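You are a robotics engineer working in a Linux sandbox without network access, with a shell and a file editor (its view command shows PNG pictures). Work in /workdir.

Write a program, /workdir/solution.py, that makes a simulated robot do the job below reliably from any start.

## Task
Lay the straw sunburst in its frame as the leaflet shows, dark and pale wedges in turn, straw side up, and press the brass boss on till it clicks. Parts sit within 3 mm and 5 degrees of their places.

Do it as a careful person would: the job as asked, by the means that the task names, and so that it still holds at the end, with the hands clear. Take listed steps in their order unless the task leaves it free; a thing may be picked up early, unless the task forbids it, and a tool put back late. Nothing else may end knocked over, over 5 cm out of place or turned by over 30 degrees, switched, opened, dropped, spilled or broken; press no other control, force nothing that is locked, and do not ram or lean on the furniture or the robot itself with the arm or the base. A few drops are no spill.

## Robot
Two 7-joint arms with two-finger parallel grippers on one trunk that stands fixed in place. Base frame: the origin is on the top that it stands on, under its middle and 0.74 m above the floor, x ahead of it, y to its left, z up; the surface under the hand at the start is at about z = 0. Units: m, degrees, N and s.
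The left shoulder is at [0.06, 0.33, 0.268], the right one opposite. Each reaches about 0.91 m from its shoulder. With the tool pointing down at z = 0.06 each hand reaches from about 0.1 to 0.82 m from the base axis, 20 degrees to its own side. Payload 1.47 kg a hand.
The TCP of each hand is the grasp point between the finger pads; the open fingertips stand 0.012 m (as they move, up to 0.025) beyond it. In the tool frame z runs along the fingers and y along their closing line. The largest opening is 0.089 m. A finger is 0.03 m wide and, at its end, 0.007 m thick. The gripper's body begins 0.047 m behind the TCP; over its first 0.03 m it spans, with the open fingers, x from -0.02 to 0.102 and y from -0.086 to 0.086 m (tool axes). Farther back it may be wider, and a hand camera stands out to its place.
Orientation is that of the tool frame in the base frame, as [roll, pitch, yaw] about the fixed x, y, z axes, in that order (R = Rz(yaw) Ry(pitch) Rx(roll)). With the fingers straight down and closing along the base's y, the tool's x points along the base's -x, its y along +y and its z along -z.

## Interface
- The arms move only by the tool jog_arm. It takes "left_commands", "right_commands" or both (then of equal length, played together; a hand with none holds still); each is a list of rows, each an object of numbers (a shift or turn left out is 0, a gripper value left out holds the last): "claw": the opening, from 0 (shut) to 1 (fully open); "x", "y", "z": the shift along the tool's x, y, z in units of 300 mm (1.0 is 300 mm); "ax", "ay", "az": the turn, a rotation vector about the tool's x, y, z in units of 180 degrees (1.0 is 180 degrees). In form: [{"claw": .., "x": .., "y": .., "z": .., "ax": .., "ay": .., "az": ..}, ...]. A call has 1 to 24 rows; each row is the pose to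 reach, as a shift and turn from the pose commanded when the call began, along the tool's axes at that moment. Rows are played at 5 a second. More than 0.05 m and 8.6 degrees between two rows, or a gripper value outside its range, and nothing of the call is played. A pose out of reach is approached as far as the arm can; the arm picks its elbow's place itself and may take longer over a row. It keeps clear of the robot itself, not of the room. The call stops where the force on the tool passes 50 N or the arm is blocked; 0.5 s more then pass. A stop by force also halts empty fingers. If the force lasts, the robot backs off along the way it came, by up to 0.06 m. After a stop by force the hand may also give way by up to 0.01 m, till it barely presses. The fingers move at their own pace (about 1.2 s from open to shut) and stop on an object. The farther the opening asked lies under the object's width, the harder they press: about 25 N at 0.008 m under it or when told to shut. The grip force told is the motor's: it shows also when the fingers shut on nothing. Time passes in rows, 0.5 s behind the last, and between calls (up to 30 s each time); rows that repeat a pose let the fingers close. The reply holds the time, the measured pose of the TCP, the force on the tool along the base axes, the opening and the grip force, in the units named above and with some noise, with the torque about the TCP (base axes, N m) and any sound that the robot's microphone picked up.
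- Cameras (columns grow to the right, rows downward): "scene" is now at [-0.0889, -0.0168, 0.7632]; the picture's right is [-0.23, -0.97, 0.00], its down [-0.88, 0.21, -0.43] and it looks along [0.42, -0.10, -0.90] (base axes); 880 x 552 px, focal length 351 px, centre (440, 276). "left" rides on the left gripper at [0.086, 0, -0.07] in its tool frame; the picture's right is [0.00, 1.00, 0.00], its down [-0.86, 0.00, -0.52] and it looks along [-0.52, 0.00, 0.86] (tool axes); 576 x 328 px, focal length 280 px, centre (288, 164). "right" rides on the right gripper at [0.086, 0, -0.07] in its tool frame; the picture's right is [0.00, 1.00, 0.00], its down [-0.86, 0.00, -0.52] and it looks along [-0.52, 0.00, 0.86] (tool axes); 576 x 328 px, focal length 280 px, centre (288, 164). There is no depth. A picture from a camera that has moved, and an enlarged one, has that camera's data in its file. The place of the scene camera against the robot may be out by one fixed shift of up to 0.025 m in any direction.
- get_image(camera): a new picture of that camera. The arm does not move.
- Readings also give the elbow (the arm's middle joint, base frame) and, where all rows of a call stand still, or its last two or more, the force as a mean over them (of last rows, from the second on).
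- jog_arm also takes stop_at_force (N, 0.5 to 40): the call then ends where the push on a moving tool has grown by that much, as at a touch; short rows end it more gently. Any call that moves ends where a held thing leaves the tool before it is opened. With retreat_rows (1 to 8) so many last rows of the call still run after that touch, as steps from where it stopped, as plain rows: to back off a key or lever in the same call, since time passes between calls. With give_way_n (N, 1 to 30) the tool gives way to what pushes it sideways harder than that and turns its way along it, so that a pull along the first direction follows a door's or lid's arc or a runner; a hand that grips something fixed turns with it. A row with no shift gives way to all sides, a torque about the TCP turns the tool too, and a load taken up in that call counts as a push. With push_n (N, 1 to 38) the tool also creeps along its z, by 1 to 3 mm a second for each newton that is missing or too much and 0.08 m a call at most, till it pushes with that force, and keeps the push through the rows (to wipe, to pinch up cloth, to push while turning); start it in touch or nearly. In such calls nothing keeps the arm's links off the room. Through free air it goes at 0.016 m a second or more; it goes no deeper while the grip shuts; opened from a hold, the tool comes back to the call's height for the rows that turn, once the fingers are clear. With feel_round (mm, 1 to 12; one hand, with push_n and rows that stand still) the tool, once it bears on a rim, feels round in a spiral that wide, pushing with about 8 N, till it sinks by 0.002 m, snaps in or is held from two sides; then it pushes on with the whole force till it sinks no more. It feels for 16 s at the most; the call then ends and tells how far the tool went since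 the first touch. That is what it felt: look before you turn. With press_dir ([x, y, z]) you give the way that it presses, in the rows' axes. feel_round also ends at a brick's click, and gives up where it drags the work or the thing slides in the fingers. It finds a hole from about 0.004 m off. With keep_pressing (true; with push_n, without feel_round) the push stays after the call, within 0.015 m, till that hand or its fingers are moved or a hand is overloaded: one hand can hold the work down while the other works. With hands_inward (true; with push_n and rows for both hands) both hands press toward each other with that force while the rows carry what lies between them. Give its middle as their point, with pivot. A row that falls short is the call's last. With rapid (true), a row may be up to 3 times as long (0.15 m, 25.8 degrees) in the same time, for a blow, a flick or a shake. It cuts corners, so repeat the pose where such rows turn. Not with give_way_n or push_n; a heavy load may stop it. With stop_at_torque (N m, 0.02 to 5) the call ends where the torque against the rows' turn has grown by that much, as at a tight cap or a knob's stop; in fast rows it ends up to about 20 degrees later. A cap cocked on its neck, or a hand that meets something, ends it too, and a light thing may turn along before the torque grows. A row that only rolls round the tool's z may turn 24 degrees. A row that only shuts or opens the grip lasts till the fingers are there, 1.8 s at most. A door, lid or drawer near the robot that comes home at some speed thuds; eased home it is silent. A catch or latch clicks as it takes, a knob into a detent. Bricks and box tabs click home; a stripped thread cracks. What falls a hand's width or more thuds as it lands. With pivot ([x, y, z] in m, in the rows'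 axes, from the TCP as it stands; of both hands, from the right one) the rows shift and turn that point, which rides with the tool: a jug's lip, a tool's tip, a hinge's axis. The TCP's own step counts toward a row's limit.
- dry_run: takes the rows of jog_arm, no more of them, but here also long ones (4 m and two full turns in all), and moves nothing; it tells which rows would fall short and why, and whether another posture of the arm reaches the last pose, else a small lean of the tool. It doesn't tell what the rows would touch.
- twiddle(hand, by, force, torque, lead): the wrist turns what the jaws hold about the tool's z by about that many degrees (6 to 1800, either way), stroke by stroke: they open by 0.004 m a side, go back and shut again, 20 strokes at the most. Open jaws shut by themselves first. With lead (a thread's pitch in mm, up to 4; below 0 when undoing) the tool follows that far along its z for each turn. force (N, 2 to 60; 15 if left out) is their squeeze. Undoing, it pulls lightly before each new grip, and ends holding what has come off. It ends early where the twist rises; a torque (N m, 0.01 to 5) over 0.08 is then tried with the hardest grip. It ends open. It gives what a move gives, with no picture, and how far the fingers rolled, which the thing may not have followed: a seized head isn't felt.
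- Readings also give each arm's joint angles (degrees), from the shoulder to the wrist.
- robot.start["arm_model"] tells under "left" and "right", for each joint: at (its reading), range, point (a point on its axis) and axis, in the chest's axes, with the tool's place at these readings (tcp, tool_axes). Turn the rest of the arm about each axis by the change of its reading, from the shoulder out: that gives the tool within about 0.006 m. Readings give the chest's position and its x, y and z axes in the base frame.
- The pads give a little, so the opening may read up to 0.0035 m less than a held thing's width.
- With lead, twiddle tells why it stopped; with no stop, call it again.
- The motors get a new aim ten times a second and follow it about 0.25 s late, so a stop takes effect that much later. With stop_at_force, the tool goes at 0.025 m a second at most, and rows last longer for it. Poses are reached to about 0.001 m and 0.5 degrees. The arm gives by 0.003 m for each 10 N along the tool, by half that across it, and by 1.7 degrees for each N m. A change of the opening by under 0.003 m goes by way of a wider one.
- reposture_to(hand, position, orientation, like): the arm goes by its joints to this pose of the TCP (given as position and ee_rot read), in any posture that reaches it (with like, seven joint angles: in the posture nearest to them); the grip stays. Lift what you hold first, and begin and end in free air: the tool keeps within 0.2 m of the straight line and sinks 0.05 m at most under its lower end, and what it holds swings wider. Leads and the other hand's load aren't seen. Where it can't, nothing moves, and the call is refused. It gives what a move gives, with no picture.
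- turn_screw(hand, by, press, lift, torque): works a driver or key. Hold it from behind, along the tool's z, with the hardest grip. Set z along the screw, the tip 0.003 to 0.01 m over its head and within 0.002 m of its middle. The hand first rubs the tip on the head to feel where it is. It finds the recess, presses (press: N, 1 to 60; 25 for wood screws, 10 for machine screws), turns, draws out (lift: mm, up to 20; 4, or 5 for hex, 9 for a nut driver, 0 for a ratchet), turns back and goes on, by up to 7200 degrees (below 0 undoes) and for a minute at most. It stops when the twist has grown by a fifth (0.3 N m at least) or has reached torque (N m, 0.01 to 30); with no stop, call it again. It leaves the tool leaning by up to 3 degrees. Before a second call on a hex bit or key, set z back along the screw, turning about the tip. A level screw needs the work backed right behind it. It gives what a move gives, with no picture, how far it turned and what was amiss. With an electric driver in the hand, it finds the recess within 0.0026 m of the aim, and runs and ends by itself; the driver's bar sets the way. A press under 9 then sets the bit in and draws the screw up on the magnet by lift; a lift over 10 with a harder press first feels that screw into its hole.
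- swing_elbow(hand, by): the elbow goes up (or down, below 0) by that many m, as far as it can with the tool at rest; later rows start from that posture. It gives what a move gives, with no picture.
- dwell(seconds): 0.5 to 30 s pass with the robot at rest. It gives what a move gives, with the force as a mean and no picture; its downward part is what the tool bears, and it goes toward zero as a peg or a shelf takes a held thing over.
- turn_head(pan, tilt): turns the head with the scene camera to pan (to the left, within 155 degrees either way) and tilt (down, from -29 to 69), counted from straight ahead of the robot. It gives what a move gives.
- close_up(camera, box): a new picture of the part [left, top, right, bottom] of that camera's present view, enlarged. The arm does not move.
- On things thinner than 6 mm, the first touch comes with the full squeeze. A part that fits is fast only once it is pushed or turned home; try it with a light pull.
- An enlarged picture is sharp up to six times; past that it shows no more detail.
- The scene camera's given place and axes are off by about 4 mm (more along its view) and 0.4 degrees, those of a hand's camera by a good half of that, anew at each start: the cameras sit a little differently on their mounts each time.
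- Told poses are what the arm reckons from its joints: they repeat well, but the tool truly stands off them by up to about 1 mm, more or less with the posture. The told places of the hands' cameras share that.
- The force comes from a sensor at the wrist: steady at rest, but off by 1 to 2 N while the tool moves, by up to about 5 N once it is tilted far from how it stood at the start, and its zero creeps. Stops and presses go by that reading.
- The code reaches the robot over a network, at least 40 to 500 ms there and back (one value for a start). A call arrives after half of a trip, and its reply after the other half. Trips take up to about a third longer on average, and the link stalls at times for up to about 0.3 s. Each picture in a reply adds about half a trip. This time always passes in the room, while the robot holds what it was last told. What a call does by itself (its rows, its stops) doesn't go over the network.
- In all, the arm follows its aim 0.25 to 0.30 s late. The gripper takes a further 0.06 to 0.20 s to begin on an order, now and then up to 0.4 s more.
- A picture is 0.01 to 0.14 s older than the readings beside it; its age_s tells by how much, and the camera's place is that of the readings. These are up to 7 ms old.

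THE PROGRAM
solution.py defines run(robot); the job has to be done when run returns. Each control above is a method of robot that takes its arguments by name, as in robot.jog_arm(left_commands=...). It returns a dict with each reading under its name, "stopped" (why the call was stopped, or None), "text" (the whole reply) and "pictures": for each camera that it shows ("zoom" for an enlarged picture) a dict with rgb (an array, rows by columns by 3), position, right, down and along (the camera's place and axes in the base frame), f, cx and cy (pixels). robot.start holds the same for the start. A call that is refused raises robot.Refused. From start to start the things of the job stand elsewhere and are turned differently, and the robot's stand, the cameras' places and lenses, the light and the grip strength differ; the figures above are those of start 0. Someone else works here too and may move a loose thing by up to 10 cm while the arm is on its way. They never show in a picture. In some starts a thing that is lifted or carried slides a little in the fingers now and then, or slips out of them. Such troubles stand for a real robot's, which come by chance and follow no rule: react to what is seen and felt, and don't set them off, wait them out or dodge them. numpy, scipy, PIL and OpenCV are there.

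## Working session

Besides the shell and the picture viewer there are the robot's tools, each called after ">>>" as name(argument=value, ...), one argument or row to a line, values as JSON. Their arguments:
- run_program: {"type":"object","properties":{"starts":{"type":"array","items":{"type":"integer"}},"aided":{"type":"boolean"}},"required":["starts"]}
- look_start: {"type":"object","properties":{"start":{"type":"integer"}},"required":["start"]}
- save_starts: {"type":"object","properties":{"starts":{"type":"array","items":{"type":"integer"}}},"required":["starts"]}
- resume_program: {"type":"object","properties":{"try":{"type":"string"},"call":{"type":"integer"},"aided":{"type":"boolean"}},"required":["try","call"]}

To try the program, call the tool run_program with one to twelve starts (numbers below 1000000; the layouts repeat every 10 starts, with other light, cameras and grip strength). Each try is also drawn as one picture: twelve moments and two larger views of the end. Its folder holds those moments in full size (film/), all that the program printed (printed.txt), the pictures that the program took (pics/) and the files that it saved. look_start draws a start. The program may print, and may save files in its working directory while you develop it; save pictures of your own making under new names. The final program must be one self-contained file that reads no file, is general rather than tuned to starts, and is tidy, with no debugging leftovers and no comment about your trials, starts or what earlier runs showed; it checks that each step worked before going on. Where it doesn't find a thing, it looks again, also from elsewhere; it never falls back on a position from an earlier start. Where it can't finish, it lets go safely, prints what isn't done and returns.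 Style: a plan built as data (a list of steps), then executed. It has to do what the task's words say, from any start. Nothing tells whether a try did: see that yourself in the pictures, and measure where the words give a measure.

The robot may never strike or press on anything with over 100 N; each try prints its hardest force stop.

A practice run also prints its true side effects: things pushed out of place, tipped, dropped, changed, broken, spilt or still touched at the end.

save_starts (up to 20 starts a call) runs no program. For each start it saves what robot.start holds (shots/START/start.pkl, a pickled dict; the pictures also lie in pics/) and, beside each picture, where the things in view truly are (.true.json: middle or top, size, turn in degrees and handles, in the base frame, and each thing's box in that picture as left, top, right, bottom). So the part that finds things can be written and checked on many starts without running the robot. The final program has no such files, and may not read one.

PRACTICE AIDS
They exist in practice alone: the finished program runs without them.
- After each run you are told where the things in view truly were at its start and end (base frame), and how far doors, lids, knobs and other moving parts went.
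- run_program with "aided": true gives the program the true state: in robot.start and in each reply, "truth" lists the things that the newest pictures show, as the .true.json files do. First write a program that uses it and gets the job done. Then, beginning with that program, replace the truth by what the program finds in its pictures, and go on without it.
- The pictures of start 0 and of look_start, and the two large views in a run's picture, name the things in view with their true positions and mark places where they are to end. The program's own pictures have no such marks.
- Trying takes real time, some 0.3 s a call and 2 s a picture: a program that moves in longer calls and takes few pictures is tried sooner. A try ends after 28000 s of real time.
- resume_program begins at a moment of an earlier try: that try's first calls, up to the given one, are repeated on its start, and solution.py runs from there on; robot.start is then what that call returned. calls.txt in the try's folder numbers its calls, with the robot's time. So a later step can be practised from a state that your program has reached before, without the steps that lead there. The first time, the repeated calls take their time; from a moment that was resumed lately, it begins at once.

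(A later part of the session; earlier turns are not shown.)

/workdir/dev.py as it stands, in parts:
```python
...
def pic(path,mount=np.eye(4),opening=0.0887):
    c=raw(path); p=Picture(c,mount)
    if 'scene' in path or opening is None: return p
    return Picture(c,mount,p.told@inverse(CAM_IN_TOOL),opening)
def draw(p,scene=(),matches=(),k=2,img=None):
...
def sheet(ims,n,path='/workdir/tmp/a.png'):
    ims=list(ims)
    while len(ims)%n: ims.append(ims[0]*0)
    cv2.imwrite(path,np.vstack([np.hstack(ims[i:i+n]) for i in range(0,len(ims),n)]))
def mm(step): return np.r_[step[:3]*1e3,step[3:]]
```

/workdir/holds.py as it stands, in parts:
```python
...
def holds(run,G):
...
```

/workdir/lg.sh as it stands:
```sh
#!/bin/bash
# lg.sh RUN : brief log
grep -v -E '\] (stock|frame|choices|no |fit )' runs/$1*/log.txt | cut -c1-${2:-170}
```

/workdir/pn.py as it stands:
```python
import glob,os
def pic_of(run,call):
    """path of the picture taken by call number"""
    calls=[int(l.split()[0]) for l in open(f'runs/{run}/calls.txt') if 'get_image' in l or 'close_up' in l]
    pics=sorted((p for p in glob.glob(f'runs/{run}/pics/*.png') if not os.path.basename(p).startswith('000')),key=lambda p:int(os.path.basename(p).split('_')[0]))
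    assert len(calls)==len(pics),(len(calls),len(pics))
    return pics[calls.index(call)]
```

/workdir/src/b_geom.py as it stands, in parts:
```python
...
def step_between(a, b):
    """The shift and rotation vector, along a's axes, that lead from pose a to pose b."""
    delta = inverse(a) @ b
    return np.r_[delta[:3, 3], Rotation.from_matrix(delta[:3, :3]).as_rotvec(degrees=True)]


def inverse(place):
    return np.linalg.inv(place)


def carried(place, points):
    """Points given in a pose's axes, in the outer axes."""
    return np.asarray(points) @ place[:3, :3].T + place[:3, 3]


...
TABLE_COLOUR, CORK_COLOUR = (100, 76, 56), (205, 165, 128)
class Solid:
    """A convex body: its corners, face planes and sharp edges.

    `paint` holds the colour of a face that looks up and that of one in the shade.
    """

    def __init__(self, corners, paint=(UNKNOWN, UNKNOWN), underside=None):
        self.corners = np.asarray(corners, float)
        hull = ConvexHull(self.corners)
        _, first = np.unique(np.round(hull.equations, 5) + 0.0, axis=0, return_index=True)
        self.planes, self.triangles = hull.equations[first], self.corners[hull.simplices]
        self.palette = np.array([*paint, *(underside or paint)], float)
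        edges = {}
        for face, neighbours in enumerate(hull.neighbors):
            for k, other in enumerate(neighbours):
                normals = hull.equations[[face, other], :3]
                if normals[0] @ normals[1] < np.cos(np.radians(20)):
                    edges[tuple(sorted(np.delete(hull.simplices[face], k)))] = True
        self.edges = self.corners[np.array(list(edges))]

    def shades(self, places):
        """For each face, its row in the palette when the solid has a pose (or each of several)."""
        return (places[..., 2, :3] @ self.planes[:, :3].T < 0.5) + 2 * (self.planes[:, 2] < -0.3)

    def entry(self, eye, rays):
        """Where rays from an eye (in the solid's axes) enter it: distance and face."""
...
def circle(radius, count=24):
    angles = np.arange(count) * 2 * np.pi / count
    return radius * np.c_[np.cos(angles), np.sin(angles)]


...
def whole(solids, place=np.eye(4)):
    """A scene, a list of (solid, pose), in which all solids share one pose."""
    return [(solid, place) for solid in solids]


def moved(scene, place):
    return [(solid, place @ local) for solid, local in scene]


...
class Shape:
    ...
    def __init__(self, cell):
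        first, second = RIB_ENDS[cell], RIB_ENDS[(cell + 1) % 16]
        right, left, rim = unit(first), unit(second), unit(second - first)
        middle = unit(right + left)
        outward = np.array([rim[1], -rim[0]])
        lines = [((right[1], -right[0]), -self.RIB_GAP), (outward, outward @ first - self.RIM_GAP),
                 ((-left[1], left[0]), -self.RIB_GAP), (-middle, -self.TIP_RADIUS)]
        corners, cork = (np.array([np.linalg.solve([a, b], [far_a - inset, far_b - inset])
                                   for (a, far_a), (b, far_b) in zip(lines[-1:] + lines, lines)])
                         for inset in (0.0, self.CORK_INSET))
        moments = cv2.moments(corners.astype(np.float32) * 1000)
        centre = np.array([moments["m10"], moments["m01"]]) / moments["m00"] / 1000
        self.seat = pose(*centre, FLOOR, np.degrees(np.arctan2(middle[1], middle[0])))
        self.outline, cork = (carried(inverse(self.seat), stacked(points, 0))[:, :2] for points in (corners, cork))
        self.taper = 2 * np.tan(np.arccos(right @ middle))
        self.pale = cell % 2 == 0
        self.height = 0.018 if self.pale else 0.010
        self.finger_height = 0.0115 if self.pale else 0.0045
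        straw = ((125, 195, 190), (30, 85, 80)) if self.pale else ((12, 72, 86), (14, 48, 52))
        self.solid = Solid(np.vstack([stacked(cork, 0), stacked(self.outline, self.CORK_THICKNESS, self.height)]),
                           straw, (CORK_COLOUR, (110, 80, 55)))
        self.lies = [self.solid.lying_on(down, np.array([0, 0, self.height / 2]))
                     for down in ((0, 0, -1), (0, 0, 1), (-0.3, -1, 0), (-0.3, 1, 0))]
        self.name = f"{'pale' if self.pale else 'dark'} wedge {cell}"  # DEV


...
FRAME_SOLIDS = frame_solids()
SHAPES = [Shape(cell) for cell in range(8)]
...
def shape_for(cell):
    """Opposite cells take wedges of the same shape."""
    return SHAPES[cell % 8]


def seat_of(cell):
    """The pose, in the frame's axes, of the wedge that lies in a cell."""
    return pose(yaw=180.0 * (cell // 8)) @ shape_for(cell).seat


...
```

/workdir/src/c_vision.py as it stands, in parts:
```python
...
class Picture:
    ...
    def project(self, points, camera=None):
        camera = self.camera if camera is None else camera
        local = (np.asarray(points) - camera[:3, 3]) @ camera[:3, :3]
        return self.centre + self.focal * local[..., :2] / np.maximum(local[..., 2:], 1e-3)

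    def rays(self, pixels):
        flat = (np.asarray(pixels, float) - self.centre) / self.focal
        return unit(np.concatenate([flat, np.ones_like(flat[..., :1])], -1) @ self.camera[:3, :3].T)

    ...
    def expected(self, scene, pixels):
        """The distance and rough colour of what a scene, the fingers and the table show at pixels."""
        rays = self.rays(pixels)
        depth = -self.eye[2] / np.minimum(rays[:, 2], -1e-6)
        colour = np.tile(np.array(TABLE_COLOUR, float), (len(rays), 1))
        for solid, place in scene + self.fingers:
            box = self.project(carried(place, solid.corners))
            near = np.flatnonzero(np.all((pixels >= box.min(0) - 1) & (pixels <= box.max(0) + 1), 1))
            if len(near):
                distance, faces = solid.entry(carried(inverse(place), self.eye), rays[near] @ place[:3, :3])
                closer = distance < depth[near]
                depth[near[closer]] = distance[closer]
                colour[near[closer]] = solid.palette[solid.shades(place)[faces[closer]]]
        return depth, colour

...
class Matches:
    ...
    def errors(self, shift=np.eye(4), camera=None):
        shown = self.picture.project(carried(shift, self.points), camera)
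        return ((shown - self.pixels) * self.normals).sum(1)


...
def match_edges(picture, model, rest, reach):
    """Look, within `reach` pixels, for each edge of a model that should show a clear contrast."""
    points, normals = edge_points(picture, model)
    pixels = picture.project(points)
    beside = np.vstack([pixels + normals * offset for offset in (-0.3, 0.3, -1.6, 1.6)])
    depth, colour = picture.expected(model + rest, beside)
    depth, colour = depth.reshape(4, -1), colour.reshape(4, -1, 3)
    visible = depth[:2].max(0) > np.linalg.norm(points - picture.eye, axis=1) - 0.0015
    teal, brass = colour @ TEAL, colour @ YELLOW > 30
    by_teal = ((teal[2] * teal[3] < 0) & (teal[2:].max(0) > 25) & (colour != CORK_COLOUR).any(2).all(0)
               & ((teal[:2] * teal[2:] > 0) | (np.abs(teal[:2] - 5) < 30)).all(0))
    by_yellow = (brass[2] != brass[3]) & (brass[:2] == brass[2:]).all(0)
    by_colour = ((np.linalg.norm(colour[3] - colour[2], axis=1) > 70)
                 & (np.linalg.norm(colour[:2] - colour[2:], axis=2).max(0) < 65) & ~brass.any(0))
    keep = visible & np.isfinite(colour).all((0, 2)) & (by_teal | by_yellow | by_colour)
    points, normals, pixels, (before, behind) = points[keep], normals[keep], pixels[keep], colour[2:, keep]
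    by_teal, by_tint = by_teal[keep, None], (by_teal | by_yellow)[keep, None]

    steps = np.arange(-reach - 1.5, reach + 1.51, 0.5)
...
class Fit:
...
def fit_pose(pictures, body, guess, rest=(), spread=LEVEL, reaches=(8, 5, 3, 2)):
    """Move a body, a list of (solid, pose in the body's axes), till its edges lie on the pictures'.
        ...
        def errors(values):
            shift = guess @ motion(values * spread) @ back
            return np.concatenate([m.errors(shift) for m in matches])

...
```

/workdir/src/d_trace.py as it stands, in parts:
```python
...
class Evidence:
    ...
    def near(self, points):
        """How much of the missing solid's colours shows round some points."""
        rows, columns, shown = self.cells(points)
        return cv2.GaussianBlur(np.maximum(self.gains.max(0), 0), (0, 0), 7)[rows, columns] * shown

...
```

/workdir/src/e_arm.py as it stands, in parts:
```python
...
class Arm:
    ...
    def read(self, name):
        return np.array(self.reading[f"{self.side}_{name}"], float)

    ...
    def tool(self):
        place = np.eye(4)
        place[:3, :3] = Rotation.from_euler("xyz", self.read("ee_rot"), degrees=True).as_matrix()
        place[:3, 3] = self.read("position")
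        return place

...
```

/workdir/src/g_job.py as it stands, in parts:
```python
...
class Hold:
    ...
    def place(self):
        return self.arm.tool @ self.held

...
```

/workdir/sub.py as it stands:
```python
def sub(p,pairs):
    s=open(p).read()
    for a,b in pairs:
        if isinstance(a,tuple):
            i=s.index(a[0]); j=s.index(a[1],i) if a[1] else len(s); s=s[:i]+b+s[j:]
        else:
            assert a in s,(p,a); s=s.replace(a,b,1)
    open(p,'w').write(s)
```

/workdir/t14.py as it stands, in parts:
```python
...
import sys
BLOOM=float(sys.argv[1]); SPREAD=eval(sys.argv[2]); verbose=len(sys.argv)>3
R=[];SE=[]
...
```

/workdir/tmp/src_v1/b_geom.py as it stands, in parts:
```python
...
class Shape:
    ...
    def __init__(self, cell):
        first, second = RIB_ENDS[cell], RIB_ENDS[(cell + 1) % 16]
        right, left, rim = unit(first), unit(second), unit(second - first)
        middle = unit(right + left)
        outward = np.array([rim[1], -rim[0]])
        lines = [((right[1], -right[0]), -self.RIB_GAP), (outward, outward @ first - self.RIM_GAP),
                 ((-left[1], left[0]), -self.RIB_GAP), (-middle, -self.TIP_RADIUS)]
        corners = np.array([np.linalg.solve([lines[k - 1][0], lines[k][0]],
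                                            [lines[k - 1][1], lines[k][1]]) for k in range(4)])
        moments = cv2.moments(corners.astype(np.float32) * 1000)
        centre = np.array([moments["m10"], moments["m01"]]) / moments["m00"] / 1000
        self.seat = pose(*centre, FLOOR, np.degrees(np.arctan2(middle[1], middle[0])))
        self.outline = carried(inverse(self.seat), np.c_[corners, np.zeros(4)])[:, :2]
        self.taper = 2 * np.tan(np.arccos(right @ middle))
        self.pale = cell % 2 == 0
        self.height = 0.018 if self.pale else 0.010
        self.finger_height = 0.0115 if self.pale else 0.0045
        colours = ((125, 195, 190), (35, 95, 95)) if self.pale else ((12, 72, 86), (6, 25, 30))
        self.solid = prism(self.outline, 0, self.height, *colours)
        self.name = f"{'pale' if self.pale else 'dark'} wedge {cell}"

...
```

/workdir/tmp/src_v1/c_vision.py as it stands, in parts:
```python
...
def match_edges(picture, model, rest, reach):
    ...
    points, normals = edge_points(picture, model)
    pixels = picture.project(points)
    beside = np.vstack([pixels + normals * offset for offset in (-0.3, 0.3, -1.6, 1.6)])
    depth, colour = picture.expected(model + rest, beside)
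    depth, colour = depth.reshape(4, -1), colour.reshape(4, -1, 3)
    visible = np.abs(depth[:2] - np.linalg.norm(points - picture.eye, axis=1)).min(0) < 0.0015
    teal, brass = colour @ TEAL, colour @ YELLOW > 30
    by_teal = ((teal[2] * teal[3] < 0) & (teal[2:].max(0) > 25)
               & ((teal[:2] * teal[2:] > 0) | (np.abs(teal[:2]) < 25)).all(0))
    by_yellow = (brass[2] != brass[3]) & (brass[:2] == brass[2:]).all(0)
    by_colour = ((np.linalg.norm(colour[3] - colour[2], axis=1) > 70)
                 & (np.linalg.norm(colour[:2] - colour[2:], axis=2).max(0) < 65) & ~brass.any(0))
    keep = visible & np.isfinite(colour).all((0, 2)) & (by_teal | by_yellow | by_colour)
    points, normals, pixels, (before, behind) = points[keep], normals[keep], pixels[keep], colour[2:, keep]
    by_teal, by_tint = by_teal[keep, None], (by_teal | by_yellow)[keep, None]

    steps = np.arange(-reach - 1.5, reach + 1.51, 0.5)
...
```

```bash
cd /workdir && cat > t15.py <<'E'
exec(open('dev.py').read())
from holds import holds
A=[];B=[]
def show(p,sh,f,panel,box):
    m=match_edges(p,[(sh.solid,f.place)],panel,2); p.rgb=np.clip(p.rgb**.7*255**.3*1.1,0,255)
    im=draw(p,[],[],k=4)
    for q,e in zip(m.pixels,m.errors()): cv2.circle(im,tuple((q*4).astype(int).tolist()),2,(0,255,0) if abs(e)<1.5 else (0,0,255),-1)
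    for a in p.project(carried(f.place,sh.solid.corners)): cv2.circle(im,tuple((a*4).astype(int).tolist()),3,(255,0,255),1)
    return im[box:box+700,950:1350]
for run in [f'017_start{s}' for s in (1,2,3,4,5)]:
  for H in holds(run,globals())[:22]:
    if not H['pics'] or H['shape'].name[0]!='d' or (run.endswith('4') and H['call']>220): continue
    side=int('left' in H['pics'][0][0]); mount,F,_=H['arms'][side]; sh=H['shape']
    panel=moved(whole(FRAME_SOLIDS)+[(shape_for(c).solid,seat_of(c)) for c in H['laid']],F)
    if H['seated']:
        q=pic(H['seated'][0],mount); c=int(H['cell']); f=fit_pose([q],whole([sh.solid]),F@seat_of(c),panel,(0.003, 0.003, 1e-6, 1e-3, 1e-3, 3.0), (5, 3, 2))
        s=mm(step_between(F@seat_of(c),f.place)); A.append((f.support-abs(s[0])*.2,run,H['call'],f.support,s,H['seated'][1],show(q,sh,f,panel,100)))
    if H['heading']==180:
        path,op,call=H['pics'][1]; p=pic(path,mount,op); guess=p.tool@H['held']
        f=fit_pose([p],whole([sh.solid]),guess,panel,(.003,.0003,.0001,.1,.1,.4)); B.append((f.support,run,H['call'],mm(step_between(guess,f.place)),show(p,sh,f,panel,440)))
A.sort(key=lambda a:a[0]);B.sort(key=lambda a:a[0])
for a in A[:4]+B[:4]: print(a[:-1])
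sheet([a[-1] for a in A[:4]+B[:4]],4)
E
python t15.py
```

```text
(np.float64(0.022063777617989833), '017_start1', 68, 0.5333333333333333, array([ 2.56, -0.51, -0.  , -0.  ,  0.  ,  0.12]), array([ 0.28, -0.65, -0.  ,  0.  , -0.  , -0.91]))
(np.float64(0.5191114660223737), '017_start5', 422, 0.9763779527559056, array([-2.29,  0.15, -0.  ,  0.  , -0.  , -0.16]), array([-0.37,  0.12,  0.  ,  0.  ,  0.  ,  0.05]))
(np.float64(0.5789953203550958), '017_start2', 188, 0.8346456692913385, array([ 1.28,  0.14, -0.  ,  0.  ,  0.  , -0.11]), array([-0.15,  0.2 , -0.  , -0.  , -0.  , -0.11]))
(np.float64(0.598343730532194), '017_start3', 145, 0.7142857142857143, array([-0.58,  0.12, -0.  ,  0.  , -0.  ,  0.24]), array([-0.68,  0.34, -0.  , -0.  , -0.  ,  0.19]))
(0.581081081081081, '017_start5', 75, array([ 1.89,  0.15, -0.01, -0.  ,  0.  , -0.27]))
(0.6086956521739131, '017_start5', 193, array([ 1.87, -0.26,  0.  ,  0.01, -0.  , -0.07]))
(0.6413043478260869, '017_start3', 101, array([ 0.78, -0.19, -0.01, -0.  ,  0.01,  0.28]))
(0.6829268292682927, '017_start2', 218, array([ 4.15, -0.04,  0.  ,  0.  , -0.  ,  0.3 ]))
```

View /workdir/tmp/a.png

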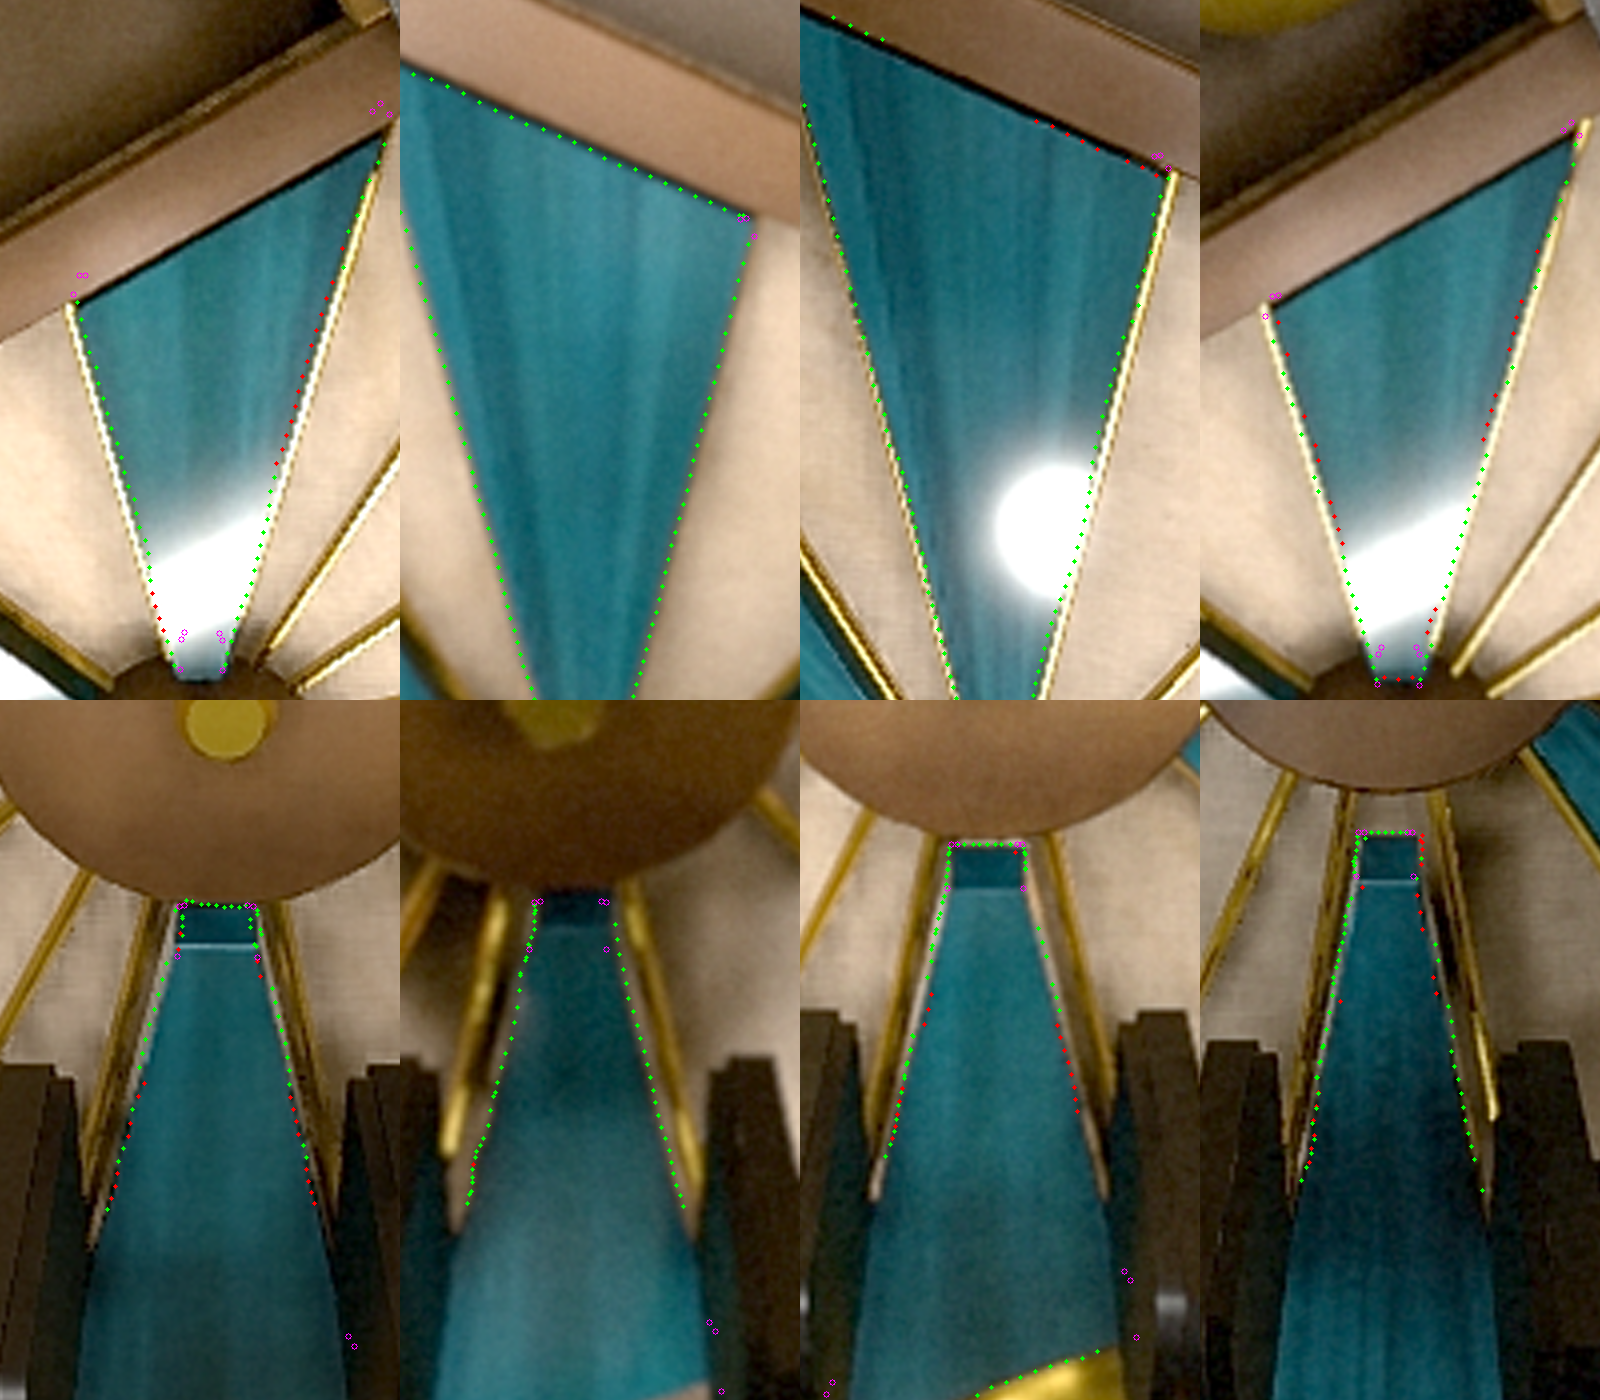

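```bash
cd /workdir && python - <<'E'
from sub import sub
sub('src/c_vision.py',[("(np.abs(teal[:2] - 5) < 30)).all(0))","(np.abs(teal[:2]) < 25)).all(0))"),
("""                distance, faces = solid.entry(carried(inverse(place), self.eye), rays[near] @ place[:3, :3])
                closer = distance < depth[near]
                depth[near[closer]] = distance[closer]
                colour[near[closer]] = solid.palette[solid.shades(place)[faces[closer]]]
""","""                local = rays[near] @ place[:3, :3]
                distance, faces = solid.entry(carried(inverse(place), self.eye), local)
                closer = distance < depth[near]
                depth[near[closer]] = distance[closer]
                shown = closer & ((solid.planes[faces, :3] * local).sum(1) < -solid.mirrors_under)
                colour[near[shown]] = solid.palette[solid.shades(place)[faces[shown]]]
""")])
sub('src/b_geom.py',[("(14, 48, 52)","(6, 25, 30)"),
("""    `paint` holds the colour of a face that looks up and that of one in the shade.
""","""    `paint` holds the colour of a face that looks up and that of one in the shade. A glossy face
    mirrors what lies behind it where the sine of the angle of view is less than `mirrors_under`.
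"""),
("underside=None):\n        self.corners = np.asarray(corners, float)","underside=None, mirrors_under=0.0):\n        self.corners, self.mirrors_under = np.asarray(corners, float), mirrors_under"),
("straw, (CORK_COLOUR, (110, 80, 55)))","straw, (CORK_COLOUR, (110, 80, 55)), mirrors_under=0.15)")])
E
export OMP_NUM_THREADS=1
(python t14.py 0 "(.003,.0003,.0001,.1,.1,.4)" v > tmp/o2 & python t14.py 0 "(.003,.001,.0001,.1,.1,3)" > tmp/o4; wait); grep -E ' 180 |anchor|second|seated' tmp/o2 | sed 's/bl \[[^]]*\]//' | cut -c1-170; cat tmp/o4
```

```text
1 7 180 L 0 x [-0.25 -0.24] tr 0.37 y [0.2 0.3] sup [0.98 0.97] 148  dop 0.0 [0.59]
2 11 218 L 180 x [2.2  4.38 4.54] tr 4.02 y [-0.1 -0.2 -0.1] sup [0.63 0.77 0.86] 43  dop -1.2 [-1.56]
2 9 275 R 180 x [-0.08 -0.08 -0.28  1.78] tr nan y [-0.2 -0.1 -0.3 -0.5] sup [0.95 0.83 0.87 0.58] 97  dop -0.4 [2.08, 7.2]
2 9 327 R 180 x [2.44 1.98 2.42] tr 3.35 y [ 0.  -0.2 -0.1] sup [0.87 0.83 0.84] 84  dop -0.8 [-1.24]
3 15 101 R 180 x [0.71 0.78 1.07 0.8 ] tr nan y [-0.3 -0.2 -0.3 -0.2] sup [0.79 0.69 0.8  0.71] 72  dop 0.0 [7.9]
3 13 173 R 180 x [-0.03 -0.05] tr -0.3 y [-0.3 -0.4] sup [0.94 0.98] 126  dop 0.0 [0.28]
3 9 345 R 180 x [-0.25 -0.12 -0.17 -0.08] tr 1.72 y [-0.3 -0.3 -0.4 -0.4] sup [0.92 0.81 0.87 0.76] 89  dop 0.0 [5.45, 0.36]
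3 3 392 R 180 x [-0.29 -0.05 -0.34 -0.99] tr nan y [-0.  -0.  -0.1 -0.2] sup [0.9  0.99 0.97 0.75] 122  dop 0.0 [5.78]
3 5 478 L 180 x [-0.7  -0.28] tr 1.18 y [0.1 0.1] sup [0.7 0.9] 69  dop 0.0 [0.7]
5 15 75 L 180 x [0.44 0.51 0.38 3.97] tr 3.36 y [-0.  -0.   0.1 -0. ] sup [0.69 0.63 0.48 0.77] 80  dop -0.9 [3.97, 6.5, 0.71]
5 7 193 R 180 x [-0.52 -0.68 -0.62 -0.16] tr nan y [0.1 0.2 0.2 0.1] sup [0.67 0.84 0.69 0.64] 59  dop 0.0 [9.22, 9.53, 11.04]
5 9 332 R 180 x [-0.64 -0.55 -0.68] tr nan y [-0.1 -0.1 -0.2] sup [0.83 0.75 0.72] 98  dop 0.0 [10.46]
5 9 366 R 180 x [-0.09 -0.06  0.01] tr 1.35 y [-0.1 -0.  -0. ] sup [0.82 0.74 0.85] 93  dop 0.0 [-1.3]
5 0 474 R 180 x [0.83 0.82] tr 0.69 y [0.1 0.1] sup [0.6  0.35] 72  dop 0.0 [0.23]
5 6 650 R 180 x [-4.35  0.45 -3.98] tr nan y [0.3 0.  0.1] sup [0.72 0.61 0.76] 95  dop 0.0 [9.49]
  dev from anchor x,y,yaw (-0.22, 0.58) (0.05, 0.23) (0.01, 0.2) support pct [0.1  0.72 0.81 0.91] seated [0.52 0.64 0.83 0.98]
0 62 second-first x (-0.02, 0.08) y (0.0, 0.06) yaw (-0.01, 0.09) vs seated (-0.22, 0.86)
  dev from anchor x,y,yaw (-0.06, 0.62) (-0.04, 0.23) (0.03, 0.23) support pct [0.35 0.6  0.68 0.8 ] seated [0.88 0.88 0.9  0.94]
180 14 second-first x (0.07, 0.42) y (0.01, 0.13) yaw (0.07, 0.14) vs seated (-0.4, 1.04)
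seated pale 0 mean [ -0.06   0.11   0.     0.92 101.22   0.14] sd [ 0.53  0.34  0.13  0.11 24.17  0.45]
seated pale 1 mean [ 0.42  0.1   0.02  0.9  85.    0.49] sd [ 1.14  0.3   0.17  0.13 18.89  1.31]
  dev from anchor x,y,yaw (-0.22, 0.61) (0.04, 0.25) (0.0, 0.23) support pct [0.27 0.71 0.82 0.91] seated [0.52 0.64 0.83 0.98]
0 62 second-first x (-0.01, 0.09) y (0.0, 0.07) yaw (-0.01, 0.11) vs seated (-0.22, 0.86)
  dev from anchor x,y,yaw (-0.07, 0.58) (-0.05, 0.24) (-0.07, 0.34) support pct [0.35 0.6  0.67 0.79] seated [0.88 0.88 0.9  0.94]
180 14 second-first x (0.07, 0.4) y (0.05, 0.27) yaw (0.13, 0.42) vs seated (-0.4, 1.04)
seated pale 0 mean [ -0.06   0.11   0.     0.92 101.22   0.14] sd [ 0.53  0.34  0.13  0.11 24.17  0.44]
seated pale 1 mean [ 0.42  0.1   0.02  0.9  85.    0.49] sd [ 1.14  0.3   0.17  0.13 18.89  1.31]
```

```bash
cd /workdir && python - <<'E'
from sub import sub
sub('src/c_vision.py',[("""                closer = distance < depth[near]
                depth[near[closer]] = distance[closer]
                shown = closer & ((solid.planes[faces, :3] * local).sum(1) < -solid.mirrors_under)
                colour[near[shown]] = solid.palette[solid.shades(place)[faces[shown]]]
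""","""                closer = (distance < depth[near]) & ((solid.planes[faces, :3] * local).sum(1) < -solid.mirrors_under)
                depth[near[closer]] = distance[closer]
                colour[near[closer]] = solid.palette[solid.shades(place)[faces[closer]]]
""")])
sub('t14.py',[("BLOOM=float(sys.argv[1]);","[setattr(s.solid,'mirrors_under',float(sys.argv[1])) for s in SHAPES];")])
E
export OMP_NUM_THREADS=1
(python t14.py 0.15 "(.003,.0003,.0001,.1,.1,.4)" v > tmp/o2 & python t14.py 0.1 "(.003,.0003,.0001,.1,.1,.4)" v > tmp/o4; wait;python t14.py 0.07 "(.003,.0003,.0001,.1,.1,.4)" v > tmp/o3 & python t14.py 0.0 "(.003,.0003,.0001,.1,.1,.4)" v > tmp/o1; wait); for i in 2 4 3 1; do grep -E 'anchor|second|seated' tmp/o$i; echo; done;  grep -E ' 180 ' tmp/o4 | sed 's/bl \[[^]]*\]//' | cut -c1-170
```

```text
  dev from anchor x,y,yaw (-0.22, 0.58) (0.05, 0.23) (0.01, 0.2) support pct [0.1  0.72 0.81 0.91] seated [0.53 0.63 0.79 0.98]
0 62 second-first x (-0.02, 0.08) y (0.0, 0.06) yaw (-0.01, 0.09) vs seated (-0.16, 0.74)
  dev from anchor x,y,yaw (-0.07, 0.61) (-0.05, 0.2) (0.03, 0.26) support pct [0.5  0.64 0.82 0.92] seated [0.88 0.88 0.9  0.94]
180 14 second-first x (0.04, 0.2) y (0.03, 0.12) yaw (0.08, 0.1) vs seated (-1.18, 1.45)
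seated pale 0 mean [ -0.06   0.11   0.     0.92 101.22   0.13] sd [ 0.53  0.34  0.13  0.11 24.17  0.45]
seated pale 1 mean [ 0.09  0.09  0.02  0.87 84.87  0.16] sd [ 0.79  0.28  0.17  0.15 19.    0.92]

  dev from anchor x,y,yaw (-0.22, 0.58) (0.05, 0.23) (0.01, 0.2) support pct [0.1  0.72 0.81 0.91] seated [0.64 0.74 0.89 1.  ]
0 62 second-first x (-0.02, 0.08) y (0.0, 0.06) yaw (-0.01, 0.09) vs seated (0.01, 0.62)
  dev from anchor x,y,yaw (-0.07, 0.58) (-0.05, 0.2) (0.03, 0.26) support pct [0.7  0.74 0.85 0.92] seated [0.88 0.88 0.9  0.94]
180 14 second-first x (0.04, 0.19) y (0.02, 0.12) yaw (0.09, 0.1) vs seated (-1.18, 1.41)
seated pale 0 mean [ -0.06   0.11   0.     0.93 102.74   0.13] sd [ 0.53  0.34  0.13  0.11 26.04  0.44]
seated pale 1 mean [-0.17  0.08  0.    0.96 75.65 -0.1 ] sd [ 0.41  0.27  0.17  0.07 20.11  0.47]

  dev from anchor x,y,yaw (-0.22, 0.58) (0.05, 0.23) (0.01, 0.2) support pct [0.1  0.72 0.81 0.91] seated [0.64 0.74 0.9  1.  ]
0 62 second-first x (-0.02, 0.08) y (0.0, 0.06) yaw (-0.01, 0.09) vs seated (0.0, 0.62)
  dev from anchor x,y,yaw (-0.08, 0.76) (-0.07, 0.2) (0.03, 0.27) support pct [0.54 0.56 0.7  0.89] seated [0.65 0.73 0.9  0.94]
180 14 second-first x (0.03, 0.29) y (0.04, 0.2) yaw (0.04, 0.13) vs seated (-1.17, 1.25)
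seated pale 0 mean [ -0.06   0.11   0.     0.93 102.74   0.13] sd [ 0.53  0.34  0.13  0.11 26.04  0.44]
seated pale 1 mean [-0.17  0.09  0.    0.96 72.81 -0.1 ] sd [ 0.41  0.27  0.17  0.07 21.53  0.47]

  dev from anchor x,y,yaw (-0.22, 0.58) (0.05, 0.23) (0.01, 0.2) support pct [0.1  0.72 0.81 0.91] seated [0.64 0.74 0.9  1.  ]
0 62 second-first x (-0.02, 0.08) y (0.0, 0.06) yaw (-0.01, 0.09) vs seated (0.0, 0.62)
  dev from anchor x,y,yaw (-0.02, 0.6) (0.02, 0.43) (-0.12, 0.36) support pct [0.36 0.53 0.62 0.7 ] seated [0.66 0.75 0.92 0.94]
180 14 second-first x (0.01, 0.27) y (0.01, 0.17) yaw (-0.01, 0.21) vs seated (-1.07, 1.51)
seated pale 0 mean [ -0.06   0.11   0.     0.93 102.74   0.13] sd [ 0.53  0.34  0.13  0.11 26.04  0.44]
seated pale 1 mean [-0.17  0.09  0.    0.96 72.81 -0.1 ] sd [ 0.41  0.27  0.17  0.07 21.53  0.47]

1 7 180 L 0 x [-0.25 -0.24] tr 0.37 y [0.2 0.3] sup [0.98 0.97] 148  dop 0.0 [0.59]
2 11 218 L 180 x [4.1  4.26 3.12] tr 4.03 y [-0.1 -0.  -0.1] sup [0.86 0.93 0.92] 72  dop -1.2 [-1.56]
2 9 275 R 180 x [-0.1  -0.09 -0.31 -0.82] tr nan y [-0.3 -0.1 -0.2 -0.1] sup [0.93 0.89 0.85 0.75] 111  dop -0.4 [2.08, 7.2]
2 9 327 R 180 x [2.41 1.8  2.32] tr 3.3 y [-0.1 -0.3 -0.2] sup [0.93 0.83 0.87] 114  dop -0.8 [-1.24]
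3 15 101 R 180 x [0.66 0.7  0.89 0.79] tr nan y [-0.3 -0.2 -0.3 -0.2] sup [0.99 0.94 0.94 0.94] 78  dop 0.0 [7.9]
3 13 173 R 180 x [-0.03 -0.05] tr -0.4 y [-0.3 -0.4] sup [0.94 0.98] 126  dop 0.0 [0.28]
3 9 345 R 180 x [-0.24 -0.14 -0.18 -0.08] tr 1.72 y [-0.3 -0.3 -0.4 -0.4] sup [0.94 0.92 0.95 0.87] 81  dop 0.0 [5.45, 0.36]
3 3 392 R 180 x [-0.29 -0.05 -0.34 -0.99] tr nan y [-0.  -0.  -0.1 -0.2] sup [0.9  0.99 0.97 0.75] 122  dop 0.0 [5.78]
3 5 478 L 180 x [-0.7  -0.28] tr 1.17 y [0.1 0.1] sup [0.7 0.9] 69  dop 0.0 [0.7]
5 15 75 L 180 x [ 0.43  0.47  0.33 -0.55] tr 3.31 y [ 0.   0.1 -0.1 -0.2] sup [0.92 0.93 0.72 0.54] 81  dop -0.9 [3.97, 6.5, 0.71]
5 7 193 R 180 x [-0.52 -0.65 -0.6  -0.34] tr nan y [0.1 0.1 0.2 0.1] sup [0.81 0.85 0.84 0.8 ] 79  dop 0.0 [9.22, 9.53, 11.04]
5 9 332 R 180 x [-0.66 -0.56 -0.68] tr nan y [-0.1 -0.1 -0.2] sup [0.97 0.95 0.89] 89  dop 0.0 [10.46]
5 9 366 R 180 x [-0.15 -0.07 -0.04] tr 1.34 y [-0.1 -0.1 -0.1] sup [0.93 0.89 0.95] 116  dop 0.0 [-1.3]
5 0 474 R 180 x [0.81 0.73] tr 0.69 y [0.2 0.2] sup [0.96 0.89] 87  dop 0.0 [0.23]
5 6 650 R 180 x [ 0.56  0.47 -3.88] tr nan y [-0.1  0.   0.1] sup [0.73 0.76 0.75] 85  dop 0.0 [9.49]
```

```bash
cd /workdir && sed -i 's/mirrors_under=0.15/mirrors_under=0.1/' src/b_geom.py && ./lg.sh 017_start3 150 | sed -n '/===== 11/,/===== 7/p' | grep -v -E 'held|seated|off seat'; echo; ./lg.sh 017_start2 170 | sed -n '3,/===== 11/p' | grep -v -E 'held|seated|off seat|chosen'; echo;  ./lg.sh 017_start5 170 | sed -n '/===== 9/,/===== 3/p' | grep -v -E 'seated|off seat|chosen'; ./lg.sh 017_start5 170 | sed -n '/#582/,/===== 6/p' | grep -v -E 'held|seated|off seat'
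```

```text
[296s #191 w467] ===== 11
[296s #191 w467] part dark wedge 3 [193.  171.    0.    0.    0.   22.5] 1.33
[305s #195 w479] chosen lay 1.61 (0, 0) grip [-15.    -1.28 -28.99] open 12.0 twist -76.52
[308s #198 w484] chosen lay 1.62 (0, 0) grip [-15.    -1.28 -28.99] open 12.0 twist -75.96
[314s #203 w490]   >> jog_arm left hand out of reach, approached as far as the arm can: row 2 (row 2: the arm would meet the robot's body; short by 0.
[314s #203 w490] TROUBLE the fingers met something on the way down
[323s #213 w507] case 1 dark wedge 3
[323s #213 w510] traced [1.22 1.24 1.25 1.24] [1.13 1.13 1.13 1.13] [0.89 0.89 0.89 0.88] 334 lie 0 tilt 0.0 [193.26 171.31   0.  ] 22.13
[323s #213 w510] part dark wedge 3 [193.26 171.31   0.     0.    -0.    22.13] 1.0
[323s #214 w515] chosen lay 2.01 (0, 0) grip [-11.    -1.27 -28.89] open 12.0 twist -74.94
[337s #221 w529]   >> jog_arm left hand out of reach, approached as far as the arm can: row 2 (row 2: the arm would meet the robot's body; short by 0.
[337s #221 w529] TROUBLE the fingers met something on the way down
[346s #231 w541] case 2 dark wedge 3
[346s #231 w544] traced [1.21 1.21 1.21 1.22] [1.15 1.15 1.15 1.15] [0.9 0.9 0.9 0.9] 342 lie 0 tilt 0.0 [193.35 171.33   0.  ] 22.12
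[346s #231 w544] part dark wedge 3 [193.35 171.33   0.     0.    -0.    22.12] 1.0
[346s #232 w547] chosen lay 2.24 (0, 0) grip [-19.    -1.23 -29.09] open 12.0 twist -77.11
[359s #239 w559]   >> jog_arm left hand out of reach, approached as far as the arm can: row 2 (row 2: the arm would meet the robot's body; short by 0.
[359s #239 w559] TROUBLE the fingers met something on the way down
[368s #249 w574] case 3 dark wedge 3
[368s #249 w577] traced [1.18 1.19 1.17 1.2 ] [1.12 1.12 1.12 1.12] [0.92 0.92 0.92 0.92] 350 lie 0 tilt 0.0 [193.3  171.17   0.  ] 22.21
[368s #249 w577] part dark wedge 3 [193.3  171.17   0.     0.     0.    22.21] 1.0
[368s #250 w584] chosen lay 2.35 (0, 0) grip [ -7.    -1.26 -28.78] open 12.0 twist -73.94
[381s #256 w600]   >> jog_arm left hand out of reach, approached as far as the arm can: row 6 (row 6: the arm would meet the robot's body; short by 0.
[381s #256 w600] TROUBLE the fingers met something on the way down
[390s #266 w615] case 4 dark wedge 3
[390s #266 w618] traced [1.22 1.22 1.21 1.2 ] [1.11 1.11 1.11 1.11] [0.9 0.9 0.9 0.9] 341 lie 0 tilt 0.0 [193.4  171.19   0.  ] 22.15
[390s #266 w618] part dark wedge 3 [193.4  171.19   0.     0.     0.    22.15] 1.0
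[390s #267 w623] chosen lay 2.71 (0, 0) grip [ -3.    -1.31 -28.65] open 12.0 twist -72.79
[406s #275 w642] gripped 37.28 37.2 [ 0.21 -0.05  0.05  0.    0.1  -0.05] [ 37.3 -27.6  23.3 181.2  24.1  26.5  58.6]
[424s #287 w680] down -0.26 [-0.52  0.04  0.26  0.2   0.14 -0.06] [ 47.6  53.2  29.3  75.8 -27.6  57.5 -30.9]
[429s #291 w688] ===== 7

[79s #35 w117] ===== 1
[79s #35 w117] part dark wedge 1 [ 234.95 -386.04    0.      0.      0.     62.75] 1.89
[97s #46 w140] gripped 30.65 28.4 [ 0.37  0.26 -0.51  0.24  0.2  -0.23] [ -4.  -25.3  -9.1 178.3 -28.2  38.8 -35.3]
[99s #47 w143] TROUBLE it has left the fingers
[100s #48 w145] fallen [ 233.83 -389.24   42.21    0.45   -0.03   47.19]
[110s #58 w159] case 1 dark wedge 1
[110s #58 w162] traced [0.7  0.73 0.19 0.17] [0.64 0.64 0.02 0.09] [0.99 0.99 0.22 0.17] 290 lie 0 tilt 0.0 [ 239.52 -387.98   -0.  ] 56.8
[110s #58 w162] part dark wedge 1 [ 239.52 -387.98   -0.      0.     -0.     56.8 ] 1.0
[128s #67 w182] gripped 28.39 29.2 [-0.14 -0.09 -0.45  0.12 -0.1  -0.29] [ -3.6 -25.3  -7.8 178.6 -31.   37.2 -41. ]
[129s #69 w186] aside [ 160.   -560.      0.      0.     -0.     48.46]
[137s #72 w197] put down 0.21
[142s #76 w205] part dark wedge 1 [ 528.5   230.5     0.     -0.     -0.   -164.75] 1.92
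[166s #90 w231] gripped 28.39 28.8 [-0.17  0.45 -0.65 -0.   -0.    0.08] [  12.2   22.5   -1.5  123.8    0.9   33.7 -155.5]
[188s #103 w267] down -0.7 [ 0.3  -0.48  0.7   0.16 -0.23  0.  ] [ 71.8  39.6 -19.4  95.7  16.4  47.7  75. ]
[193s #107 w273] ===== 15
[193s #107 w273] part dark wedge 7 [ 552.    333.75    0.     -0.     -0.   -149.75] 0.73
[207s #116 w293] gripped 28.39 28.4 [-0.41 -0.28  0.05  0.3  -0.1  -0.1 ] [  10.4   25.   -11.7  120.6    9.    34.9 -157.6]
[226s #127 w324] down -0.06 [-0.43 -0.1   0.06  0.15 -0.16  0.22] [ 70.   47.3 -15.9  81.4  14.4  53.3  20.2]
[231s #131 w333] ===== 13
[231s #131 w333] part dark wedge 5 [ 242.    104.08    0.     -0.     -0.   -103.5 ] 1.42
[254s #144 w362] gripped 32.93 33.2 [-0.24 -0.08 -0.21 -0.5  -0.    0.19] [ 38.9  24.7  28.8 124.8 -21.4  35.    7. ]
[260s #147 w370] fallen [ 362.1  -210.38   40.97   -0.11    0.22  -73.91]
[270s #157 w384] case 2 dark wedge 5
[270s #157 w387] traced [0.48 0.47 0.46 0.47] [0.23 0.23 0.21 0.27] [0.84 0.86 0.86 0.84] 186 lie 0 tilt 4.84 [310.24 -90.77  15.66] -87.89
[270s #157 w387] part dark wedge 5 [310.24 -90.77  15.66   3.65   3.9  -87.83] 1.0
[284s #165 w402] gripped 32.93 32.4 [ 0.18 -0.26 -0.    0.18 -0.16  0.11] [-34.6  -7.4  82.1 154.7  26.2  24.9 112. ]
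[285s #166 w403] TROUBLE it has left the fingers
[286s #167 w404] fallen [310.45 -90.56  46.26   3.65   3.9  -87.83]
[302s #179 w427] case 3 dark wedge 5
[302s #179 w431] traced [1.13 1.14 1.14 1.13] [0.96 0.98 0.95 0.98] [0.84 0.85 0.85 0.85] 355 lie 0 tilt 3.89 [315.62 -89.08  16.  ] -94.0
[302s #179 w431] part dark wedge 5 [315.62 -89.08  16.     3.16   3.01 -93.96] 1.0
[321s #188 w454] gripped 31.41 31.2 [ 0.07  0.49 -0.09 -0.05  0.29 -0.  ] [  1.    0.1  43.7 153.2   5.8  24.2 133.5]
[337s #200 w484] down 0.24 [ 0.21 -0.07 -0.23  0.35  0.07 -0.  ] [ -9.2  -3.4  22.1 158.5   1.2  24.4  79.3]
[342s #204 w491] ===== 11

[460s #263 w703] ===== 9
[460s #263 w703] part dark wedge 1 [ 455.75 -368.      0.      0.      0.      1.5 ] 2.38
[472s #267 w720]   dry: left hand would fall short: row 1, 2, 3, 4 (row 1: the arm is stretched; short by 0.099 m and 0.0 degrees; another posture of the 
[472s #268 w723]   dry: left hand would fall short: row 3, 4, 5, 6, 7 (row 3: the arm is stretched; short by 0.1 m and 24.0 degrees; another posture of th
[475s #271 w727]   dry: left hand would fall short: row 1, 2, 3, 4 (row 1: the arm is stretched; short by 0.098 m and 0.0 degrees; another posture of the 
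[475s #272 w731]   dry: left hand would fall short: row 3, 4, 5, 6, 7 (row 3: the arm is stretched; short by 0.099 m and 24.0 degrees; another posture of 
[486s #278 w748] TROUBLE it isn't where it was
[486s #278 w748] part dark wedge 1 [ 564.5   296.      0.     -0.     -0.   -154.75] 2.64
[512s #291 w784] gripped 33.81 34.3 [ 0.59  0.57  0.13  0.1  -0.   -0.39] [   6.4   25.5   -3.2  119.2    2.5   35.3 -152.6]
[519s #293 w795]   >> jog_arm stopped in row 20 (left hand): the held thing left the tool; the commanded pose is now the measured one
[519s #293 w795] TROUBLE the left arm stopped short (stopped in row 20 (left hand): the held thing left the tool; the commanded pose is now the measured one)
[520s #294 w796] fallen [ 308.91 -190.94   41.69   -0.24    0.36 -150.79]
[545s #307 w838] case 1 dark wedge 1
[545s #307 w841] traced [1.31 1.3  1.3  1.29] [1.09 1.1  1.09 1.09] [0.85 0.85 0.85 0.85] 149 lie 0 tilt 6.18 [371.43 -79.42  12.45] -172.38
[545s #307 w841] part dark wedge 1 [ 371.43  -79.42   12.45    8.74   -3.24 -172.26] 1.0
[562s #315 w866] gripped 28.39 28.8 [ 0.81  0.35 -0.18 -0.32 -0.05  0.13] [  46.8    7.5   -7.1  144.3   -9.5   24.9 -139.1]
[564s #317 w872] aside [320.   140.     0.     0.     0.   126.03]
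[572s #320 w886] put down 0.36
[577s #323 w894] part dark wedge 1 [319.96 140.39   0.     0.     0.   126.  ] 3.0
[593s #332 w918] gripped 33.81 34.1 [ 0.56 -0.12  0.23  0.1   0.    0.27] [ 87.6  33.2 -28.7 111.7  23.6  40.8  99.2]
[598s #335 w933] held 0.59 55 [-0.91 -0.63  0.01  0.03 -0.09  0.28] tilt 0.3 op 34.1
[605s #340 w947] held 0.89 67 [-1.64  0.6   1.16 -0.01 -0.49  0.19] tilt 0.7 op 34.1
[611s #344 w957] down 10.46 [ -0.08   0.38 -10.46   0.1    0.04  -0.13] [ 63.3 -26.7 -49.1 170.6 -38.4  33.2  21.7]
[613s #346 w964] held 0.42 42 [-0.12 -0.23 -0.19  0.02  0.19  0.84] tilt 0.21 op 34.1
[613s #346 w964] TROUBLE it can't be made out in the fingers
[617s #349 w972] aside [ 300.   -420.      0.     -0.      0.   -134.82]
[625s #352 w986] put down 1.79
[631s #356 w995] part dark wedge 1 [ 300.42 -419.8     0.     -0.     -0.   -134.75] 3.0
[644s #366 w1017] gripped 33.81 34.1 [-0.09  0.02 -0.97 -0.3  -0.1   0.05] [ 40.7 -37.4 -76.8 167.4 -62.9  41.9 -22.2]
[648s #369 w1029] held 0.86 70 [ 0.09 -0.39 -1.67  0.03 -5.52 -0.53] tilt 5.63 op 34.1
[656s #374 w1044] held 0.77 62 [ 0.65 -0.07 -0.88 -0.    0.36  0.29] tilt 0.65 op 34.1
[660s #378 w1054] held 0.91 69 [-0.18 -0.11 -0.06 -0.01  0.22 -0.29] tilt 0.34 op 34.1
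[667s #381 w1067] down -1.3 [ 0.33 -0.28  1.33 -0.28  0.16  0.13] [ 56.8 -24.7 -45.4 174.1 -42.8  24.7  22.6]
[672s #385 w1076] ===== 3
[985s #582 w1638] TROUBLE it doesn't go down into its cell
[988s #585 w1644] aside [260.    40.     0.     0.     0.   -53.51]
[998s #588 w1661] put down 0.39
[1003s #591 w1669] part pale wedge 4 [259.12  39.62   0.     0.     0.   -53.29] 3.0
[1003s #592 w1670] chosen lay 0.0 (0, 0) grip [-15.     0.   -35.76] open 12.0 twist 116.79
[1005s #595 w1675] chosen lay 0.0 (0, 0) grip [-15.     0.   -35.76] open 12.0 twist 116.09
[1015s #601 w1687] gripped 36.01 36.1 [ 0.34  0.21 -0.74 -0.1   0.1   0.02] [ 175.3  -31.6 -113.8  135.2  -46.7   41.3  149.5]
[1017s #602 w1690] TROUBLE it has left the fingers
[1018s #603 w1692] fallen [261.25  36.62  41.     0.     0.   -52.98]
[1041s #617 w1729] case 2 pale wedge 4
[1041s #617 w1733] traced [2.21 2.18 2.2  2.2 ] [2.17 2.17 2.17 2.17] [0.92 0.92 0.92 0.92] 391 lie 0 tilt 0.0 [261.86  37.54  -0.  ] -53.53
[1041s #617 w1733] part pale wedge 4 [261.86  37.54  -0.     0.     0.   -53.53] 1.0
[1041s #618 w1737] chosen lay 0.5 (0, 0) grip [-19.     0.   -35.91] open 12.0 twist 117.05
[1062s #626 w1761] gripped 34.13 34.3 [ 0.48  0.57 -0.39 -0.1   0.2  -0.13] [ 35.9  14.1  26.7 137.6 -12.8  30.5 126.3]
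[1081s #636 w1795] down 0.85 [-0.07  0.34 -0.85 -0.17  0.09 -0.28] [ 20.4   0.5  15.3 152.3   0.9  26.9 -55.5]
[1086s #640 w1803] ===== 6
```

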